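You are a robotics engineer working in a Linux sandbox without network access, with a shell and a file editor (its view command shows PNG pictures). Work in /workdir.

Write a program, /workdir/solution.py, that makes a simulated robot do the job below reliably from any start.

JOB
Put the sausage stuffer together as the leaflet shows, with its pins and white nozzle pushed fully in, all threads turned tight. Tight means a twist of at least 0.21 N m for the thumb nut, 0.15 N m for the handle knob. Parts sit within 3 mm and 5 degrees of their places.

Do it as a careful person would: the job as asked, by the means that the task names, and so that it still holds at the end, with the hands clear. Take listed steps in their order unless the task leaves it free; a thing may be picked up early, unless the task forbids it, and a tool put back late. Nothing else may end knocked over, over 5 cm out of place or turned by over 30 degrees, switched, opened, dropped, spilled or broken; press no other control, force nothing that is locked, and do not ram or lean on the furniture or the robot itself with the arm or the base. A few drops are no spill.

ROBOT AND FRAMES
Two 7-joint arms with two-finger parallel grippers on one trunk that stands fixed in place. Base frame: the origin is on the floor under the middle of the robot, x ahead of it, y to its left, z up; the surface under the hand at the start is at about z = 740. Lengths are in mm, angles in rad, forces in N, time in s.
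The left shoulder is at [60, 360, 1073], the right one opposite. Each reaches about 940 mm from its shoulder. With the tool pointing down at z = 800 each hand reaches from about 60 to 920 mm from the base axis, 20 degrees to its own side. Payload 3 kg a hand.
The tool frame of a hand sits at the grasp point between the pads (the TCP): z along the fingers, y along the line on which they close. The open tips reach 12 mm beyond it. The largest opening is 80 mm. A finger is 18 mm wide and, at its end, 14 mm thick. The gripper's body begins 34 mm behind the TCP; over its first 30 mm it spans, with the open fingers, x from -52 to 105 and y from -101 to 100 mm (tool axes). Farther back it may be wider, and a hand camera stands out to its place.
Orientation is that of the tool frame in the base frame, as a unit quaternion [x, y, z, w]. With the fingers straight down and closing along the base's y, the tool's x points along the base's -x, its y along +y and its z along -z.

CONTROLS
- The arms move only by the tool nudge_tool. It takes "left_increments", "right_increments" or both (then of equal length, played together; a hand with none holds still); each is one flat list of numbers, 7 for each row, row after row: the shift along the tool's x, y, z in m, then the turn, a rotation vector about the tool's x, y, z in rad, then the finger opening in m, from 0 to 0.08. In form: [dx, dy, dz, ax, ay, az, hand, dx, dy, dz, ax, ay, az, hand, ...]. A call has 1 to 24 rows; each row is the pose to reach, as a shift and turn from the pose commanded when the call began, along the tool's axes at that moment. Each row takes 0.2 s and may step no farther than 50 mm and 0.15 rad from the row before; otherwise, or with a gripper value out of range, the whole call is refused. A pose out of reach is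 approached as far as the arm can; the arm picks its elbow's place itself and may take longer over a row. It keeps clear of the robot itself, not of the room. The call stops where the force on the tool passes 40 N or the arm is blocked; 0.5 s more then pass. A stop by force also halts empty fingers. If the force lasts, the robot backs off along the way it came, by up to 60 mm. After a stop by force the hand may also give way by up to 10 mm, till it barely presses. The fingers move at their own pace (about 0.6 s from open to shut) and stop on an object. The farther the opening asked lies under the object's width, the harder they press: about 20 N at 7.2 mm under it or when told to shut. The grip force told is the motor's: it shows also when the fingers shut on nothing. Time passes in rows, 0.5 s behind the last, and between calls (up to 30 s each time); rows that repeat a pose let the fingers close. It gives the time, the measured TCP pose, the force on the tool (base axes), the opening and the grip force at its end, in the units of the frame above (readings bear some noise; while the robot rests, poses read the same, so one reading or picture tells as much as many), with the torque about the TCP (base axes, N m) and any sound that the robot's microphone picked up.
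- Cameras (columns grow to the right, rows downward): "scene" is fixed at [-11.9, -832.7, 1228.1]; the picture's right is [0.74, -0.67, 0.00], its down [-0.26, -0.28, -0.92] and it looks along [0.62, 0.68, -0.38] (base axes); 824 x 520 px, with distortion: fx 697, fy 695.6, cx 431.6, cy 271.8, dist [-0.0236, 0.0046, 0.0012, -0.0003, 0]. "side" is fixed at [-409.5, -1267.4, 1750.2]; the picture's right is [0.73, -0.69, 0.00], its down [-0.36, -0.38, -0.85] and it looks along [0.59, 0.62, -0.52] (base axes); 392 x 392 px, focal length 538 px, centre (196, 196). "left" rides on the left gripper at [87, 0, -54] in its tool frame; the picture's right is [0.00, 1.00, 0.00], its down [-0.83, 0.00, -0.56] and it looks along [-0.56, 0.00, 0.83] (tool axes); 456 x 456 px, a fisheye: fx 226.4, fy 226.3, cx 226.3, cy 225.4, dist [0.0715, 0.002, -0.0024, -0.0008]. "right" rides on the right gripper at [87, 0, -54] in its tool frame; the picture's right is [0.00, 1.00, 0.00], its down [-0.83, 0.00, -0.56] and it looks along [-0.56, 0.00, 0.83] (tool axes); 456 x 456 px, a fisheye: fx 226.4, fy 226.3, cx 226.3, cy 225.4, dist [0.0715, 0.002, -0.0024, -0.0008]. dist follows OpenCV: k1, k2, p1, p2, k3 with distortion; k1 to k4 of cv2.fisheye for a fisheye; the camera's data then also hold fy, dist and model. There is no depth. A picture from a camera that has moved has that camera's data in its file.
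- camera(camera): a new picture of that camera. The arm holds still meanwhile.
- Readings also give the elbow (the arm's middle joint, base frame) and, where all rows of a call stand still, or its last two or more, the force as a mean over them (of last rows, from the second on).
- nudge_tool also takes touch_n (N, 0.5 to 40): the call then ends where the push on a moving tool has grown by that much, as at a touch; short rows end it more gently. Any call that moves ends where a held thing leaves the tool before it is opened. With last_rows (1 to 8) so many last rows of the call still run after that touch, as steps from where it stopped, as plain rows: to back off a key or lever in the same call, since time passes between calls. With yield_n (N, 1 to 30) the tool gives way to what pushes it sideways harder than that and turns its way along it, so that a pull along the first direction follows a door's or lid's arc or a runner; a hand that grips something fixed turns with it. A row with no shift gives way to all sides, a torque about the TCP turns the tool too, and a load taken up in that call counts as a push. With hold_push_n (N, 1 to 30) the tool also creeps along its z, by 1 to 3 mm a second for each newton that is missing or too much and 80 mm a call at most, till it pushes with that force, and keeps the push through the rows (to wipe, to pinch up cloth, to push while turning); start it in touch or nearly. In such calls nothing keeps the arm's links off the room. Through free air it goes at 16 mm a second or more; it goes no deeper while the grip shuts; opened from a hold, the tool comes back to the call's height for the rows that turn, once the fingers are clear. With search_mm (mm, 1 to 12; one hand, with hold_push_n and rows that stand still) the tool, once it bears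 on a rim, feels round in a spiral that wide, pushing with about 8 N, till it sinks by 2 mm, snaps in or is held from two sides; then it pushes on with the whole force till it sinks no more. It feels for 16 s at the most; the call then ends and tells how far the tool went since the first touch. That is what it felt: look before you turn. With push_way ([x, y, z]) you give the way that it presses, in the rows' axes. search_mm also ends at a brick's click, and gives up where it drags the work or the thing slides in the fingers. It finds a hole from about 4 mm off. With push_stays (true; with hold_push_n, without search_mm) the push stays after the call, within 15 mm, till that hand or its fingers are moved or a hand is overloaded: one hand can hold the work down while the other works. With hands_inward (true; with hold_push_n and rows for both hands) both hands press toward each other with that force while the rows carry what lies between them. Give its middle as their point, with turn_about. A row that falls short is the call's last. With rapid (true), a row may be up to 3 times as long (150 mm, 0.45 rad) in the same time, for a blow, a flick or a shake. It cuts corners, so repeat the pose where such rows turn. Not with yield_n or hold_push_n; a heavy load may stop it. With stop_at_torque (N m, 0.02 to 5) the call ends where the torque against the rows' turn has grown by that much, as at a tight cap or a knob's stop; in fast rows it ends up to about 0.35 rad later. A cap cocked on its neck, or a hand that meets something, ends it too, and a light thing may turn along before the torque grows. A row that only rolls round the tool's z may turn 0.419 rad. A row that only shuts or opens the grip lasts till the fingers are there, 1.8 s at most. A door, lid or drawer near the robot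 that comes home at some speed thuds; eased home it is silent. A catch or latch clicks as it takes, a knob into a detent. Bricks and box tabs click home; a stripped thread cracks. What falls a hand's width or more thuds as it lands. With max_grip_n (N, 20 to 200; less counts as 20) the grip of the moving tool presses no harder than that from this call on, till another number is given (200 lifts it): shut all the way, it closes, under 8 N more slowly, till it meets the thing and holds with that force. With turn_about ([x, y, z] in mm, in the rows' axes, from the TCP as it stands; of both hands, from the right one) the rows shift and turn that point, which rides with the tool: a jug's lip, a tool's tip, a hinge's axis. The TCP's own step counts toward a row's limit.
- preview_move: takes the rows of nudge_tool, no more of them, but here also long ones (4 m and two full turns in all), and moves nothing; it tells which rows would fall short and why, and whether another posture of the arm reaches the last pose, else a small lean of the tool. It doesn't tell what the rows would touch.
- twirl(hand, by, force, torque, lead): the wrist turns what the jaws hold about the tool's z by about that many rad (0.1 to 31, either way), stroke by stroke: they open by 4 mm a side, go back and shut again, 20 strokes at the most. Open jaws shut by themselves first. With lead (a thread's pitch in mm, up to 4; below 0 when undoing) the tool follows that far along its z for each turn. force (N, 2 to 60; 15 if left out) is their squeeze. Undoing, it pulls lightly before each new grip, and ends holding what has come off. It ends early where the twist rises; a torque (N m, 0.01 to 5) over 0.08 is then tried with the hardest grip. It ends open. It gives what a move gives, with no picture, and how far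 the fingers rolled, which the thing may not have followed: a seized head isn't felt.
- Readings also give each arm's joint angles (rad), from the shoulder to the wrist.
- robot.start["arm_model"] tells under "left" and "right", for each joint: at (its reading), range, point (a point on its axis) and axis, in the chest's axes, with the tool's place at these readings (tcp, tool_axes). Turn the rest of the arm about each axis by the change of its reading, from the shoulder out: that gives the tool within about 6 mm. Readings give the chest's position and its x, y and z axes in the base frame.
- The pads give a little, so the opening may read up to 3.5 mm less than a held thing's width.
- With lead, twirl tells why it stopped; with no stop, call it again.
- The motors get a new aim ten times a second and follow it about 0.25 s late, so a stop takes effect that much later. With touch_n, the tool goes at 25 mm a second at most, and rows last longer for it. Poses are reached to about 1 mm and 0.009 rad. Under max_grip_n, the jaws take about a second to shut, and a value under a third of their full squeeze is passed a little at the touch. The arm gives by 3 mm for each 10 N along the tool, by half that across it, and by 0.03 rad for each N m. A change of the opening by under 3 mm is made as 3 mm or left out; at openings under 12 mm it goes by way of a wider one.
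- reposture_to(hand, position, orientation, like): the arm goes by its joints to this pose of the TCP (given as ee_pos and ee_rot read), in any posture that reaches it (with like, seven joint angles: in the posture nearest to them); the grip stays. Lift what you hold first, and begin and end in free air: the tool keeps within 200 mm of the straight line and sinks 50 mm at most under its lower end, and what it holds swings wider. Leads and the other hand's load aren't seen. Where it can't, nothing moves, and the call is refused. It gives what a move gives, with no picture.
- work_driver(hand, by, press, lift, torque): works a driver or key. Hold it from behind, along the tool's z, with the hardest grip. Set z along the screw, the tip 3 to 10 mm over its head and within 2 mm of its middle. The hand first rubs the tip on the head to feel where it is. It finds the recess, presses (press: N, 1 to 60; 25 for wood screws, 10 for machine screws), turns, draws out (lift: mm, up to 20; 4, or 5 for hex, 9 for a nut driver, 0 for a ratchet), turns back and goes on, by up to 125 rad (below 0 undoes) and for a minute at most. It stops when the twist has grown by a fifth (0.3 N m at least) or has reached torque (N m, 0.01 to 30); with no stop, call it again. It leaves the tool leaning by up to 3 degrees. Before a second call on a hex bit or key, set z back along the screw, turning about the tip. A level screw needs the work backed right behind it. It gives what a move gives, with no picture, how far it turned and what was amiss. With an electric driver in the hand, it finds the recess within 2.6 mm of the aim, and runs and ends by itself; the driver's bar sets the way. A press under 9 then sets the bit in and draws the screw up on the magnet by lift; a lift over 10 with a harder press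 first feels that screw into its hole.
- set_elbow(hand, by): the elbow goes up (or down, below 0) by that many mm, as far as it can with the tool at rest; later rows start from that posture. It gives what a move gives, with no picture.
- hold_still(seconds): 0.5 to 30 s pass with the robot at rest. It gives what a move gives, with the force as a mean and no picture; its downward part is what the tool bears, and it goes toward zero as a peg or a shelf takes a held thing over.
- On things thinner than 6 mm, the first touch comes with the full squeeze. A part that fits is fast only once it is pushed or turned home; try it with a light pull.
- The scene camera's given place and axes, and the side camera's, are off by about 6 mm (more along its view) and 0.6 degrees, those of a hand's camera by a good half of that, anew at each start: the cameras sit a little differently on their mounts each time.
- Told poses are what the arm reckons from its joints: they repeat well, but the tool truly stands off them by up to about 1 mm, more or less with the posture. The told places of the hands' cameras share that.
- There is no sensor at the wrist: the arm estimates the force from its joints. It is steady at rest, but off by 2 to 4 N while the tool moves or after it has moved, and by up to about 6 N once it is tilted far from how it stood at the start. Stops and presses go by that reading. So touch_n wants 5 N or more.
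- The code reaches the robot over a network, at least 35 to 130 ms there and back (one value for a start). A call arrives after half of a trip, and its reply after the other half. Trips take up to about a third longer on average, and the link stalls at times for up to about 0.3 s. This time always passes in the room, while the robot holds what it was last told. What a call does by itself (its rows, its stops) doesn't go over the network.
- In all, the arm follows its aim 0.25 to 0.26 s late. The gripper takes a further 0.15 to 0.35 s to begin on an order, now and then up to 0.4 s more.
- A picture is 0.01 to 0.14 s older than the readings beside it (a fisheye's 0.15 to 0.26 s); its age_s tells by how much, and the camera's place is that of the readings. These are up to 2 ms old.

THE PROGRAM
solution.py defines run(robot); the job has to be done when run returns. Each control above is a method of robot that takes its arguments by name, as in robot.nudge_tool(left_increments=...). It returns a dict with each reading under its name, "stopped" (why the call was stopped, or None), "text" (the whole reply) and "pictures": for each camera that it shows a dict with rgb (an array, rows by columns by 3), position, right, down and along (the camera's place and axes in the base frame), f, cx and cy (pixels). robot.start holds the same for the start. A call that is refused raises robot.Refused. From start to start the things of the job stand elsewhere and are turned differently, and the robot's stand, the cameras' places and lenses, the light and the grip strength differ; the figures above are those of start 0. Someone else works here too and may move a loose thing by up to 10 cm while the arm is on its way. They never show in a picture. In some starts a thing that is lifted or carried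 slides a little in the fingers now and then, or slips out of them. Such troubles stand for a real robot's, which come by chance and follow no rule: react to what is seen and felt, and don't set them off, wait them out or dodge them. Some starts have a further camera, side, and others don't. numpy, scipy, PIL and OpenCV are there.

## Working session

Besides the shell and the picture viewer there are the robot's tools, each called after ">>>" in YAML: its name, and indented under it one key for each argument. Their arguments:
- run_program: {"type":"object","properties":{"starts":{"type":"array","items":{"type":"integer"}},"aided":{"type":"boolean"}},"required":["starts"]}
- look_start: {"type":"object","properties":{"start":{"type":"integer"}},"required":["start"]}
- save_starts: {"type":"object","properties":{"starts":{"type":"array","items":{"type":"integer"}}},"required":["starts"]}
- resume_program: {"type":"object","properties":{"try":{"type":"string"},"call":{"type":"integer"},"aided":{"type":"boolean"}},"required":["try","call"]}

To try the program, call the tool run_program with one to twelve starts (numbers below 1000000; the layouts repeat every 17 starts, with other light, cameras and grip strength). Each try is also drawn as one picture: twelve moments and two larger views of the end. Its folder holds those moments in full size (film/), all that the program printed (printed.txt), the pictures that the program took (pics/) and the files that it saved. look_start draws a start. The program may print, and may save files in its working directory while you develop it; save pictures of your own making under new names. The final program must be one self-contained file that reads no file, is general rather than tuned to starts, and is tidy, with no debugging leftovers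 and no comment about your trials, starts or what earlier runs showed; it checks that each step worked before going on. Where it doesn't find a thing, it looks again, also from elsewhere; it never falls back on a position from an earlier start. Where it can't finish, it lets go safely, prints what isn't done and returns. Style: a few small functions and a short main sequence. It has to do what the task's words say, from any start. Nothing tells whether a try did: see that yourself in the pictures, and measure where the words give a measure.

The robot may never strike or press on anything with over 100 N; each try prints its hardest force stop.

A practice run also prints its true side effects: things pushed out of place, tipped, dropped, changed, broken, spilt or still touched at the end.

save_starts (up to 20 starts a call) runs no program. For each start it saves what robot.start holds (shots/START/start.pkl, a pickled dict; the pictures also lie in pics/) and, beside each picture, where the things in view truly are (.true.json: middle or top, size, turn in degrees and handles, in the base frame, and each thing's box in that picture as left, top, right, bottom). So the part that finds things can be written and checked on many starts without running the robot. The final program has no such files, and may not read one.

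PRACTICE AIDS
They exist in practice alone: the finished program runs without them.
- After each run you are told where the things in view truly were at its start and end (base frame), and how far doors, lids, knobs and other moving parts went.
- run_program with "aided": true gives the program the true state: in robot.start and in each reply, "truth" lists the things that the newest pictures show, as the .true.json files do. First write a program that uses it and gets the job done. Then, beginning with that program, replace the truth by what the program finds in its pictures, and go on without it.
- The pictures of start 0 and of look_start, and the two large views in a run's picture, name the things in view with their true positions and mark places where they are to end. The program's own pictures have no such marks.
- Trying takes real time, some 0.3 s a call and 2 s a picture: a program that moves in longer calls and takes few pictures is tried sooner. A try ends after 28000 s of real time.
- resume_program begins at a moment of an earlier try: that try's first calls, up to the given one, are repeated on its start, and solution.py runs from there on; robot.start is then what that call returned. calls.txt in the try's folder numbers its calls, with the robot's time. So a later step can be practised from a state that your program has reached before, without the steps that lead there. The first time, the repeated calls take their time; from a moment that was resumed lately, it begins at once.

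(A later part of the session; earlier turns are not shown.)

>>> resume_program:
  try: "015_start16"
  call: 281
  aided: true

```text
start 16: the program ran to its end; ended at 392 s after 14 calls; force stops 0; side effects: stuff barrel is still touched; picture: runs/017_start16/film.png
truly, at the start (base frame, mm): stuffer base middle [641.0, -36.0, 768.0], turned -91.0 degrees; column middle [620.0, 245.0, 834.0], turned -95.0 degrees; lock pin middle [531.0, -205.0, 748.0], turned 172.0 degrees; column middle [616.0, 190.0, 834.0], turned -95.0 degrees; lock pin middle [659.0, -223.0, 748.0], turned -116.0 degrees; stuffer barrel middle [746.0, -371.0, 797.0], turned -173.0 degrees; wide nozzle middle [547.0, 203.0, 770.0], turned -76.0 degrees; plunger middle [464.0, -474.0, 850.0], turned -43.0 degrees; barrel cover middle [476.0, -19.0, 754.0], turned 178.0 degrees; cross bar middle [718.0, 263.0, 746.0], turned 94.0 degrees; plunger handle middle [445.0, 218.0, 748.0], turned 180.0 degrees; narrow nozzle middle [611.0, 138.0, 827.0], turned -95.0 degrees; thumb nut middle [592.0, -260.0, 751.0], turned -159.0 degrees; thumb nut middle [449.0, 145.0, 751.0], turned 111.0 degrees; handle knob middle [455.0, -146.0, 752.0], turned 165.0 degrees; parts holder middle [579.0, 198.0, 767.0], turned -95.0 degrees
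truly, at the end (base frame, mm): stuffer base middle [652.0, -35.0, 768.0], turned -88.0 degrees; column middle [659.0, -123.0, 844.0], turned -88.0 degrees; lock pin middle [648.0, -123.0, 780.0], turned -88.0 degrees; column middle [653.0, 53.0, 844.0], turned -88.0 degrees; lock pin middle [642.0, 53.0, 780.0], turned -88.0 degrees; stuffer barrel middle [748.0, -370.0, 998.0], turned -172.0 degrees; wide nozzle middle [546.0, 204.0, 770.0], turned -76.0 degrees; plunger middle [464.0, -474.0, 850.0], turned -43.0 degrees; barrel cover middle [476.0, -19.0, 754.0], turned 178.0 degrees; cross bar middle [718.0, 263.0, 746.0], turned 94.0 degrees; plunger handle middle [445.0, 218.0, 748.0], turned 180.0 degrees; narrow nozzle middle [708.0, -99.0, 813.0], turned -178.0 degrees; thumb nut middle [592.0, -260.0, 751.0], turned -159.0 degrees; thumb nut middle [449.0, 145.0, 751.0], turned 111.0 degrees; handle knob middle [455.0, -146.0, 752.0], turned 165.0 degrees; parts holder middle [578.0, 198.0, 767.0], turned -95.0 degrees
start 375.6 [ 744.5 -343.8  890.7] 4.0 26.5 [-0.9 -1.3 -3.1] [([747.0, -369.0, 847.0], -172.0, 0)]
None 376.3 [ 744.7 -343.9  915.9] 4.0 26.0 [ 0.3 -1.4 -2.4] [([748.0, -369.0, 872.0], -172.0, 0)]
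None 377.2 [ 744.7 -343.9  941. ] 4.0 25.6 [-0.4 -0.7 -3. ] [([748.0, -369.0, 897.0], -172.0, 0)]
None 378.0 [ 745.2 -343.4  965.3] 4.0 25.9 [-0.7 -0.7 -2.5] [([748.0, -369.0, 921.0], -172.0, 0)]
None 379.0 [ 744.5 -343.9  990.8] 4.0 25.9 [ 0.1 -0.7 -4.5] [([748.0, -369.0, 947.0], -172.0, 0)]
None 379.8 [ 744.7 -344.1 1015.7] 4.0 26.0 [ 0.5 -2.2 -4.3] [([748.0, -369.0, 972.0], -172.0, 0)]
None 380.5 [ 745.1 -343.9 1040.9] 4.0 25.9 [ 0.1 -0.9 -2.9] [([748.0, -369.0, 997.0], -172.0, 0)]
None 381.9 [ 745.6 -344.2  941.1] 4.0 26.1 [-0.7 -0.7 -2.6] [([748.0, -369.0, 897.0], -172.0, 0)]
None 383.3 [ 745.3 -344.5 1040.9] 4.0 25.5 [-0.5  0.5 -3.7] [([748.0, -370.0, 997.0], -172.0, 0)]
None 384.7 [ 744.8 -343.6  942.1] 4.0 26.0 [-1.3 -0.9 -2.8] [([748.0, -369.0, 898.0], -172.0, 0)]
None 386.1 [ 745.1 -344.1 1040.9] 4.0 26.2 [-0.3 -0.6 -3.5] [([748.0, -369.0, 997.0], -172.0, 0)]
None 388.0 [ 646.3 -344.  1041.4] 4.0 26.3 [ 0.1 -0.6 -3.3] [([649.0, -369.0, 998.0], -172.0, 0)]
None 389.3 [ 746.3 -343.4 1040.5] 4.0 26.1 [ 0.3 -4.1 -4.5] [([749.0, -369.0, 997.0], -172.0, 0)]
None 390.5 [ 645.4 -343.5 1041.1] 4.0 26.3 [ 1.  -1.4 -4.6] [([648.0, -369.0, 997.0], -172.0, 0)]
None 392.5 [ 745.6 -344.6 1041.6] 4.0 26.1 [ 0.2 -0.7 -3.7] [([748.0, -370.0, 998.0], -172.0, 0)]
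```

```bash
cd /workdir && ls -la . src runs && cat src/a_shapes.py
```

```text
.:
total 46660
drwxr-xr-x  8 agent agent     4096 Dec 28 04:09 .
drwxr-xr-x 22 root  root      4096 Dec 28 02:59 ..
-rw-r--r--  1 agent agent 28207330 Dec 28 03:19 D4.pkl
-rw-r--r--  1 agent agent 16297386 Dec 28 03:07 D5.pkl
-rw-r--r--  1 agent agent  3133280 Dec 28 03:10 Dh.pkl
-rw-r--r--  1 agent agent      998 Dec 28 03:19 base4.pkl
-rw-r--r--  1 agent agent      998 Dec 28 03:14 base5.pkl
-rw-r--r--  1 agent agent     1263 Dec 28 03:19 d1.py
-rw-r--r--  1 agent agent     2807 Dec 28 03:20 d2.py
-rw-r--r--  1 agent agent     1299 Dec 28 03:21 d3.py
-rw-r--r--  1 agent agent     1198 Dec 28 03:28 dev.py
-rw-r--r--  1 agent agent     3031 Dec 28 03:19 dims.py
-rw-r--r--  1 agent agent    11288 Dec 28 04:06 exp.py
-rw-r--r--  1 agent agent     1173 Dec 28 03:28 feas.py
-rw-r--r--  1 agent agent     1600 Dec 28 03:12 geo0.py
-rw-r--r--  1 agent agent     1337 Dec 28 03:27 layouts.py
-rw-r--r--  1 agent agent     1654 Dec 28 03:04 lib0.py
drwxr-xr-x  2 agent agent     4096 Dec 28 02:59 pics
-rwxr-xr-x  1 agent agent      233 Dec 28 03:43 pr.sh
drwxr-xr-x 18 agent agent     4096 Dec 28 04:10 runs
-rw-r--r--  1 agent agent     2769 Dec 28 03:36 sfm.py
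drwxr-xr-x 19 agent agent     4096 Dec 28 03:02 shots
-rw-r--r--  1 agent agent      710 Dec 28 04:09 solution.py
drwxr-xr-x  2 agent agent     4096 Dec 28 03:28 src
drwxr-xr-x  3 agent agent     4096 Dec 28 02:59 start0
-rw-r--r--  1 agent agent     1170 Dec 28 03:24 t1.py
-rw-r--r--  1 agent agent      960 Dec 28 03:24 t2.py
-rw-r--r--  1 agent agent      533 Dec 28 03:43 t3.py
-rw-r--r--  1 agent agent     1608 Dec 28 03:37 t4.py
-rw-r--r--  1 agent agent     2206 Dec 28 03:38 t5.py
-rw-r--r--  1 agent agent      829 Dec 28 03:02 tools.py
drwxr-xr-x  2 agent agent     4096 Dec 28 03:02 v
-rw-r--r--  1 agent agent     7037 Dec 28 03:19 vis.py

runs:
total 72
drwxr-xr-x 18 agent agent 4096 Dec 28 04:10 .
drwxr-xr-x  8 agent agent 4096 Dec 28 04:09 ..
drwxr-xr-x  4 agent agent 4096 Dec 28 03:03 002_start2
drwxr-xr-x  4 agent agent 4096 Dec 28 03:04 003_start2
drwxr-xr-x  4 agent agent 4096 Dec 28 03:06 004_start5
drwxr-xr-x  4 agent agent 4096 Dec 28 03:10 005_start5
drwxr-xr-x  4 agent agent 4096 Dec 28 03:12 006_start5
drwxr-xr-x  4 agent agent 4096 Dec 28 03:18 007_start4
drwxr-xr-x  4 agent agent 4096 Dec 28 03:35 008_start16
drwxr-xr-x  4 agent agent 4096 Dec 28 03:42 009_start16
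drwxr-xr-x  4 agent agent 4096 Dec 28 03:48 010_start16
drwxr-xr-x  4 agent agent 4096 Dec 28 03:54 011_start16
drwxr-xr-x  4 agent agent 4096 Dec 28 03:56 012_start16
drwxr-xr-x  4 agent agent 4096 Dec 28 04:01 013_start16
drwxr-xr-x  4 agent agent 4096 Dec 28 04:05 014_start16
drwxr-xr-x  4 agent agent 4096 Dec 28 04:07 015_start16
drwxr-xr-x  4 agent agent 4096 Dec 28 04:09 016_start16
drwxr-xr-x  3 agent agent 4096 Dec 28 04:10 017_start16

src:
total 44
drwxr-xr-x 2 agent agent  4096 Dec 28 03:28 .
drwxr-xr-x 8 agent agent  4096 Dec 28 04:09 ..
-rw-r--r-- 1 agent agent 10221 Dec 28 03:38 a_shapes.py
-rw-r--r-- 1 agent agent  4946 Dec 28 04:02 b_arm.py
-rw-r--r-- 1 agent agent  6035 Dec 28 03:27 c_vision.py
-rw-r--r-- 1 agent agent  3093 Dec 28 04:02 d_bench.py
-rw-r--r-- 1 agent agent  2987 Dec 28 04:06 e_grips.py
"""Puts the sausage stuffer together in the order of its leaflet. Lengths in mm, angles in degrees."""
import collections
import functools
import itertools

import cv2
import numpy as np
from scipy.spatial.transform import Rotation

TABLE = 740.0
UP = np.array([0.0, 0.0, 1.0])


class Trouble(Exception):
    """A step did not work."""


# ---------------------------------------------------------------- frames and shapes

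def pose(at=(0, 0, 0), yaw=0.0, pitch=0.0, roll=0.0):
    T = np.eye(4)
    T[:3, :3] = Rotation.from_euler("ZYX", [yaw, pitch, roll], degrees=True).as_matrix()
    T[:3, 3] = at
    return T


def twist(v):
    """The pose of a shift and a rotation vector in rad."""
    T = np.eye(4)
    T[:3, :3] = cv2.Rodrigues(np.array(v[3:], float))[0]
    T[:3, 3] = v[:3]
    return T


def untwist(T):
    return np.r_[T[:3, 3], Rotation.from_matrix(T[:3, :3]).as_rotvec()]


def shifted(T, by):
    return twist([*by, 0, 0, 0]) @ T


def apply(T, points):
    return np.asarray(points, float) @ T[:3, :3].T + T[:3, 3]


def unit(v):
    return v / (np.linalg.norm(v, axis=-1, keepdims=True) + 1e-12)


def heading(v):
    return np.degrees(np.arctan2(v[1], v[0]))


def wrap(angle):
    return (angle + 180) % 360 - 180


inv, norm = np.linalg.inv, np.linalg.norm


class Box:
    """A block, its edges rounded by the bevel. One without thickness is just an outline; one that is not seen
    is only an obstacle."""

    def __init__(self, x, y, z, frame=np.eye(4), seen=True, bevel=0.0):
        low, high = np.array([x, y, z], float).T
        self.frame, self.half, self.seen, self.bevel = frame @ pose((low + high) / 2), np.abs(high - low) / 2, seen, bevel

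    def edges(self, eye, step):
        points, tangents = [np.zeros((0, 3))], [np.zeros((0, 3))]
        for axis, s, t in itertools.product(np.flatnonzero(self.half), (-1, 1), (-1, 1)):
            n, along, out = int(2 * self.half[axis] / step + 1.4), np.eye(3)[axis], np.roll([0, s, t], axis)
            line = (out + np.outer((2 * np.arange(n) + 1) / n - 1, along)) * (self.half - self.bevel)
            grazing = out if eye is None or not self.bevel else unit(np.cross(along, line[0] - eye))
            is_rim = abs(np.sign(grazing) @ out) == 2
            if is_rim or self.bevel < 2.5:
                points.append(line + self.bevel * out * (np.abs(grazing) if is_rim else 0.7))
                tangents.append(np.tile(along, (n, 1)))
        return np.vstack(points), np.vstack(tangents)

    def span(self, eye, rays):
        """Where rays from the eye go in and come out."""
        core = self.half - 0.2 - 0.31 * self.bevel
        a, b = (-core - eye) / rays, (core - eye) / rays
        return np.minimum(a, b).max(1), np.maximum(a, b).min(1)

    def excess(self, points):
        return np.abs(points) - self.half


class Round:
    """A cylinder or a cone along z. One without height is just a circle."""

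    def __init__(self, radius, z, at=(0, 0), frame=np.eye(4), seen=True):
        self.radii = np.broadcast_to(np.array(radius, float), 2)
        self.frame, self.seen = frame @ pose((*at, (z[0] + z[1]) / 2)), seen
        self.half = np.array([self.radii.max(), self.radii.max(), (z[1] - z[0]) / 2])

    def edges(self, eye, step):
        h, n = self.half[2], max(int(2 * np.pi * self.half[0] / step + 0.4), 12)
        c, s = np.cos(np.arange(n) * 2 * np.pi / n), np.sin(np.arange(n) * 2 * np.pi / n)
        ends = list(zip(self.radii, (-h, h)))[:2 if h else 1]
        points = [np.stack([r * c, r * s, np.full(n, z)], 1) for r, z in ends]
        tangents = [np.stack([-s, c, 0 * c], 1)] * len(ends)
        eye = np.array([0, 1e4, 0]) if eye is None else eye
        for side in (-1, 1) if h else ():
            radius = self.radii.mean() + np.diff(self.radii)[0] * eye[2] / (2 * h)
            a = np.arctan2(eye[1], eye[0]) + side * np.arccos(np.clip(radius / (np.hypot(*eye[:2]) + 1e-6), -1, 1))
            low, high = (np.array([r * np.cos(a), r * np.sin(a), z]) for r, z in ends)
            n = int(2 * h / step + 1.4)
            points.append(low + np.outer((np.arange(n) + 0.5) / n, high - low))
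            tangents.append(np.tile(unit(high - low), (n, 1)))
        return np.vstack(points), np.vstack(tangents)

    def span(self, eye, rays):
        h, r, flat = self.half[2] - 0.2, self.radii.min() - 0.2, (rays[:, :2] ** 2).sum(1)
        a, b, middle = (-h - eye[2]) / rays[:, 2], (h - eye[2]) / rays[:, 2], -rays[:, :2] @ eye[:2] / flat
        square = middle ** 2 - (eye[:2] @ eye[:2] - r * r) / flat
        root = np.sign(square) * np.sqrt(np.abs(square))
        return np.maximum(np.minimum(a, b), middle - root), np.minimum(np.maximum(a, b), middle + root)

    def excess(self, points):
        radius = np.interp(points[:, 2], [-self.half[2], self.half[2]], self.radii)
        return np.stack([np.hypot(points[:, 0], points[:, 1]) - radius, np.abs(points[:, 2]) - self.half[2]], 1)


class Model:
    """Shapes that are joined rigidly."""

    def __init__(self, *shapes):
        self.shapes = shapes
        self.solids = [(inv(s.frame), s) for s in shapes if s.half.min() > 0]
        self.cloud = np.vstack([apply(s.frame, s.edges(None, 7)[0]) for _, s in self.solids])
        self.middle, self.half = (self.cloud.min(0) + self.cloud.max(0)) / 2, np.ptp(self.cloud, axis=0) / 2
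        self.radius = norm(self.cloud - self.middle, axis=1).max()

    def outline(self, eye, step):
        edges = [(s.frame, *s.edges(apply(inv(s.frame), eye), step)) for s in self.shapes if s.seen]
        return np.vstack([apply(T, p) for T, p, _ in edges]), np.vstack([t @ T[:3, :3].T for T, _, t in edges])

    def hides(self, eye, points):
        hidden = np.zeros(len(points), bool)
        for T, shape in self.solids:
            near, far = shape.span(apply(T, eye), (points - eye) @ T[:3, :3].T + 1e-9)
            hidden |= (near < far) & (near < 1) & (far > 0)
        return hidden

    def distance(self, points):
        excesses = [shape.excess(apply(T, points)) for T, shape in self.solids]
        return np.min([norm(np.maximum(e, 0), axis=1) + np.minimum(e.max(1), 0) for e in excesses], 0)

    def gap(self, other, T, most):
        """How near another model, at pose T in this one's frame, comes; up to most."""
        if norm(apply(T, other.middle) - self.middle) < self.radius + other.radius + most:
            for model, points in ((self, apply(T, other.cloud)), (other, apply(inv(T), self.cloud))):
                points = points[(np.abs(points - model.middle) < model.half + most).all(1)]
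                most = min(most, model.distance(points).min()) if len(points) else most
        return most


ALONG_Y = pose(roll=-90)
LEANING = pose((0, -96, 0), roll=-25)


def base_shapes():
    yield from (Box((-125, 125), (-78, 70), (0, 16), bevel=3), Round(48.9, (16, 24.2)), Round(45.85, (24.2, 24.2)),
                Round(3.2, (16, 45), (67.4, 50)))
    for side in (-1, 1):
        x = 88 * side
        yield from (Box((x - 16.8, x + 16.8), (-12.8, 12.8), (16, 56)), Box((x - 10.55, x + 10.55), (-7.55, 7.55), (56, 56)),
                    Box((15.4 * side, 21.2 * side), (-67, -55), (16, 44)))
        yield from (Round(3.5, (y, y), (x, -40.5), ALONG_Y) for y in (-12.8, 12.8))


def nozzle_model(tip, frame):
    return Model(*(Round(r, z, frame=frame) for r, z in ((9.8, (0, 25)), (15.3, (25, 31)), ((11.2, tip), (31, 115)))))


MODELS = {
    "base": Model(*base_shapes()),
    "holder": Model(Box((-80, 80), (-62.5, 12.5), (0, 6), seen=False), Box((-80, 80), (12.5, 62.5), (0, 30)),
                    *(Box((x, x + 8), (-53, -12), (6, 26), seen=False) for x in (-50, 27))),
    "leaflet": Model(Box((-210, 210), (0, 3), (0, 292), LEANING), Box((-130, 130), (-60, 97), (0, 3), seen=False),
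                     Box((-130, 130), (0, 45), (0, 170), seen=False)),
    "yellow nozzle": nozzle_model(5.3, pose()),
    "white nozzle": nozzle_model(8.5, pose(roll=90)),
    "column": Model(Box((-10, 10), (-7, 7), (0, 150)), Round(3.7, (150, 176))),
    "pin": Model(Box((-9, 9), (-30, -4), (-8, 8), bevel=2), Round(2.9, (-4, 29.2), frame=ALONG_Y)),
    "barrel": Model(Round(43, (0, 115)), Round(40.1, (115, 115)), Round(14.5, (-72, -41), (0, -24.5), ALONG_Y),
                    Round(10.8, (-72, -72), (0, -24.5), ALONG_Y)),
    "plunger": Model(Round(38.8, (0, 20)), Round(7, (20, 190)), Round(3.8, (190, 219))),
    "cover": Model(Round(39, (0, 8), seen=False), Round(46, (8, 12)), Round(15, (12, 28)), Round(7.7, (28, 28))),
    "bar": Model(Box((-106, 106), (-16, 16), (0, 12)), Round(8.1, (12, 12)), *(Round(4.8, (12, 12), (x, 0)) for x in (-88, 88))),
    "handle": Model(Box((-50, 50), (-13, 13), (0, 16), bevel=0.8), Round(5, (16, 16))),
    "nut": Model(Round(9, (0, 8), seen=False), Round(15.7, (8, 21.5))),
    "knob": Model(Round(9, (0, 8), seen=False), Round(13.8, (8, 23.3))),
}


def gripper_shapes(opening):
    yield from (Box((-22, 22), (-101, 101), (-62, -34)), Box((-31, 31), (-103, 103), (-104, -62)))
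    for side in (-1, 1):
        y = side * opening / 2
        yield from (Box((-9, 9), (y, y + 14 * side), (-8, 12)), Box((-11, 11), (y + 4 * side, y + 27 * side), (-34, -8)))


@functools.cache
def hand_model(opening):
    """The gripper with its back block, the wrist, the camera and the camera's stalk."""
    return Model(*gripper_shapes(opening), Box((-52, -22), (-17, 17), (-83, -45)), Round(50, (-260, -104)),
                 Box((-35, 35), (-95, 95), (-145, -104)), Box((-13, 13), (-13, 13), (-26, -2), pose((87, 0, -54), pitch=-34)),
                 Box((0, 66), (-6, 6), (-6, 6), pose((26, 0, -96), pitch=-25)))


class Thing:
    """A part or an obstacle. Its place is given in the frame of what it sits on, or of the room."""

    def __init__(self, kind, place, on=None):
        self.kind, self.model, self.place, self.on = kind, MODELS.get(kind), place, on

    @property
    def pose(self):
        return self.place if self.on is None else self.on.pose @ self.place

    def put(self, T, on=None):
        self.place, self.on = T if on is None else inv(on.pose) @ T, on

    def rides(self, other):
        return self is other or self.on is other or (isinstance(self.on, Thing) and self.on.rides(other))
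```

```bash
cd /workdir && cat src/b_arm.py src/c_vision.py
```

```text
# ---------------------------------------------------------------- arms

DOWN = pose(pitch=180)


def tool_pose(at, yaw=0.0, tilt=0.0):
    """The fingers point down and by the tilt towards the yaw; the camera rides behind them."""
    return pose(at, yaw, -tilt) @ DOWN


def upright(T):
    """The same pose without its tilt."""
    lean = unit(np.cross(-UP, T[:3, 2])) * np.arccos(np.clip(-T[2, 2], -1, 1))
    return tool_pose(T[:3, 3], heading(-(twist([0, 0, 0, *-lean]) @ T)[:3, 0]))


class Arm:
    def __init__(self, robot, side):
        self.robot, self.side, self.sign = robot, side, 1 if side == "left" else -1
        self.shoulder = np.add(robot.start["chest position"], robot.start["arm_model"][side]["point"][0])
        self.mount = np.zeros(6)
        self.read(robot.start)
        self.opening = 80.0

    def read(self, reply):
        self.reply = reply
        self.pose = twist([*reply[self.side + "_ee_pos"], *Rotation.from_quat(reply[self.side + "_ee_rot"]).as_rotvec()])
        self.force = np.array(reply[self.side + "_force"])
        self.width = reply[self.side + "_gripper_width"]
        return reply

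    def nudge(self, poses, openings=None, **options):
        """One call through these poses. Returns why it stopped, if it did."""
        rows = []
        for T, opening in zip(poses, openings or [self.opening] * len(poses)):
            step = untwist(inv(self.pose) @ T)
            rows += [*step[:3] / 1000, *step[3:], opening / 1000]
            self.opening = opening
        return self.read(self.robot.nudge_tool(**{self.side + "_increments": [float(v) for v in rows]}, **options))["stopped"]

    def joints(self, T):
        """About where the wrist and the elbow are at this pose, and how far the hand is rolled from mid-range."""
        flange = T[:3, 3] - 207 * T[:3, 2]
        out = unit(np.cross(np.cross(T[:3, 2], flange - self.shoulder), T[:3, 2]))
        wrist = flange - 88 * out
        line = wrist - self.shoulder
        along = (327 ** 2 - 393 ** 2 + line @ line) / (2 * norm(line))
        above = unit(np.cross(np.cross(line, -T[:3, 2]), line)) * np.sqrt(max(327 ** 2 - along ** 2, 0))
        roll = wrap(heading([-out @ T[:3, 0], -out @ T[:3, 1]]) + 45 * self.sign)
        return wrist, self.shoulder + along * unit(line) + above, roll

    def strain(self, T):
        """0 at ease; from 1 on the pose is out of reach."""
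        wrist, _, roll = self.joints(T)
        stretch = norm(wrist - self.shoulder)
        return max((stretch - 600) / 108, (400 - stretch) / 110, (abs(roll) - 110) / 40, 0)

    def within_reach(self, T):
        """The pose, drawn towards the shoulder if it is too far off."""
        while norm(self.joints(T)[0] - self.shoulder) > 705 and norm(T[:2, 3] - self.shoulder[:2]) > 300:
            T = shifted(T, 10 * unit((self.shoulder - T[:3, 3]) * [1, 1, 0]))
        return T

    def line(self, start, end, step=40.0):
        """Poses from start to end, the hand rolling the way that its joint allows."""
        ends = []
        for T in (start, end):
            lean, yaw = untwist(T @ inv(upright(T)))[3:], heading(-upright(T)[:3, 0])
            middle = heading(T[:3, 3] - self.shoulder) - 45 * self.sign + self.joints(T)[2]
            ends.append(np.r_[T[:3, 3], lean, np.radians(middle + wrap(yaw - middle))])
        change = ends[1] - ends[0]
        n = int(np.ceil(max(norm(change[:3]) / step, norm(change[3:]) / 0.125) - 1e-6))
        return [twist(v[:6]) @ twist([0, 0, 0, 0, 0, v[6]]) @ DOWN for v in ends[0] + np.outer(np.arange(1, n + 1) / max(n, 1), change)]

    def follow(self, *waypoints, step=40.0, **options):
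        poses = [T for a, b in zip((self.pose, *waypoints), waypoints) for T in self.line(a, b, step)]
        while poses:
            if norm(untwist(inv(self.pose) @ poses[0])[3:]) > 0.148 or norm(poses[0][:3, 3] - self.pose[:3, 3]) > 49:
                poses[:1] = self.line(self.pose, poses[0], step)
            stopped = self.nudge(poses[:20], **options)
            if stopped:
                return stopped
            poses = poses[20:]

    def settle(self, T, within=0.3):
        """Takes out what is left of the error after a move through free air."""
        for _ in range(3):
            error = untwist(inv(self.pose) @ T)
            if norm(error[:3]) < within and norm(error[3:]) < within / 80:
                break
            self.follow(T)

    def wound_up(self):
        """Whether the upper arm has drifted round, so that the elbow no longer keeps on top."""
        return abs(self.reply[self.side + "_joint angles"][2]) > 0.7

    def unwind(self):
        self.read(self.robot.reposture_to(hand=self.side, position=self.pose[:3, 3].tolist(), like=[0, 0, 0, 2.1, 0, 1, 0],
                                          orientation=Rotation.from_matrix(self.pose[:3, :3]).as_quat().tolist()))

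    def jaws(self, opening):
        self.nudge([self.pose] * 3, [opening] * 3)


# ---------------------------------------------------------------- pictures

class View:
    """A picture of a hand's camera, taken at rest."""

    def __init__(self, arm, picture):
        self.arm, self.tool, self.opening, self.lens = arm, arm.pose, arm.width, picture
        self.hand = Model(*gripper_shapes(arm.width))
        self.rgb = picture["rgb"].astype(np.float32)
        axes = np.array([picture[k] for k in ("right", "down", "along")]).T
        self.told = twist([*picture["position"], *Rotation.from_matrix(axes).as_rotvec()])

    @property
    def frame(self):
        return self.told @ twist(self.arm.mount)

    def project(self, points):
        q = apply(inv(self.frame), points)
        r = np.hypot(q[..., 0], q[..., 1]) + 1e-9
        angle = np.arctan2(r, q[..., 2])
        bent = angle * np.polyval([*self.lens["dist"][::-1], 1], angle ** 2) / r
        return q[..., :2] * bent[..., None] * [self.lens["f"], self.lens["fy"]] + [self.lens["cx"], self.lens["cy"]]

    def sees(self, points, things):
        eye, size = self.frame[:3, 3], self.rgb.shape[0]
        px = self.project(points) - size / 2
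        free = (np.abs(px).max(1) < 0.48 * size) & (np.hypot(*px.T) < 0.55 * size)
        rays = unit(points - eye)
        for T, model in [(self.tool, self.hand), *((t.pose, t.model) for t in things)]:
            near = free & (norm(np.cross(rays, apply(T, model.middle) - eye), axis=1) < model.radius + 5)
            if near.any():
                free[near] = ~model.hides(apply(inv(T), eye), apply(inv(T), points[near]))
        return free

    def edges(self, points, tangents, reach):
        """The strongest edge within reach pixels of each point: its place, its normal and its contrast."""
        px = self.project(points)
        along = unit(self.project(points + 0.1 * tangents) - px)
        normal = along[:, ::-1] * [1, -1]
        s = np.arange(-np.ceil(reach) - 1, np.ceil(reach) + 1.1, 0.5)
        line = px[:, None] + s[:, None] * normal[:, None]
        profile = sum(sample(self.rgb, line + k * along[:, None], cv2.INTER_CUBIC) for k in (-1, 0, 1)) / 3
        contrast = norm(profile[:, 3:-1] - profile[:, 1:-3], axis=2)
        light = np.maximum(profile, 0) ** 2.2
        slope = norm(light[:, 2:] - light[:, :-2], axis=2)
        a, b, c = slope[:, :-2], slope[:, 1:-1], slope[:, 2:]
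        contrast *= (b >= a) & (b >= c)
        best = np.argmax(contrast * np.exp(-(s[2:-2] / reach) ** 2), 1)
        a, b, c, contrast = (v[np.arange(len(px)), best] for v in (a, b, c, contrast))
        offset = s[2:-2][best] + 0.25 * np.clip((c - a) / np.maximum(2 * b - a - c, 1e-6), -1, 1)
        return px + offset[:, None] * normal, normal, contrast


def sample(image, pixels, how=cv2.INTER_LINEAR):
    return cv2.remap(image, pixels.astype(np.float32), None, how)


def visible_outline(view, thing, things):
    """The edge points of a thing that the view shows, in the thing's frame, about two pixels apart."""
    T = thing.pose
    eye = apply(inv(T), view.frame[:3, 3])
    points, tangents = thing.model.outline(eye, max(norm(eye - thing.model.middle) / 110, 1))
    placed = apply(T, points)
    keep = view.sees(placed, things) & (placed[:, 2] > TABLE + 2.5)
    return points[keep], tangents[keep] @ T[:3, :3].T


def fit(views, loose, things, reaches=(4, 3, 2, 1.5, 1.2), mounts=()):
    """Moves things, and camera mounts, till the model's edges lie on the pictures' edges.

    loose gives for each thing how far it may be off: three shifts and three turns, along its own
    axes, or along the tool's if it is held."""
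    starts = [(thing, thing.place) for thing in loose]
    spread = np.concatenate([np.r_[s[:3], np.radians(s[3:])] for s in loose.values()] + [[3, 3, 3, 0.006, 0.006, 0.006]] * len(mounts))
    x = np.concatenate([np.zeros(6 * len(loose))] + [arm.mount for arm in mounts])
    free = np.flatnonzero(spread)

    def adopt(values):
        values = values.reshape(-1, 6)
        for (thing, start), v in zip(starts, values):
            thing.place = twist(v) @ start if isinstance(thing.on, Arm) else start @ twist(v)
        for arm, v in zip(mounts, values[len(starts):]):
            arm.mount = v.copy()

    def misses(values):
        adopt(values)
        return np.concatenate([((view.project(apply(thing.pose, points)) - found) * normal).sum(1)
                               for view, thing, points, found, normal, _ in marks])

    for reach in reaches:
        marks = []
        for view, thing in itertools.product(views, things):
            if any(thing.rides(other) for other in loose):
                points, tangents = visible_outline(view, thing, things)
                if len(points):
                    marks.append((view, thing, points, *view.edges(apply(thing.pose, points), tangents, reach)))
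        if not marks:
            return
        strength = np.clip(np.concatenate([m[-1] for m in marks]) / 12, 0, 1) ** 2
        miss = misses(x)
        J = np.stack([(misses(x + 1e-4 * spread * (np.arange(len(x)) == i)) - miss) / 1e-4 for i in free], 1)
        step = np.zeros(len(free))
        for _ in range(8):
            weight = strength / (1 + ((miss + J @ step) / (0.35 * reach)) ** 2) ** 2
            step = -np.linalg.solve(J.T @ (J * weight[:, None]) + np.eye(len(free)), J.T @ (weight * miss) + x[free] / spread[free])
        x[free] += step * spread[free]
        adopt(x)


def agreement(views, thing, things):
    """The share of the thing's outline that has an edge right under it, and how many points that rests on."""
    hits = [np.zeros(0)]
    for view in views:
        points, tangents = visible_outline(view, thing, things)
        if len(points):
            found, _, contrast = view.edges(apply(thing.pose, points), tangents, 2.5)
            miss = norm(found - view.project(apply(thing.pose, points)), axis=1)
            hits.append(np.clip(contrast / 10, 0, 1) * np.exp(-(miss / 0.9) ** 2))
    hits = np.concatenate(hits)
    return hits.sum() / max(len(hits), 1), len(hits)
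```

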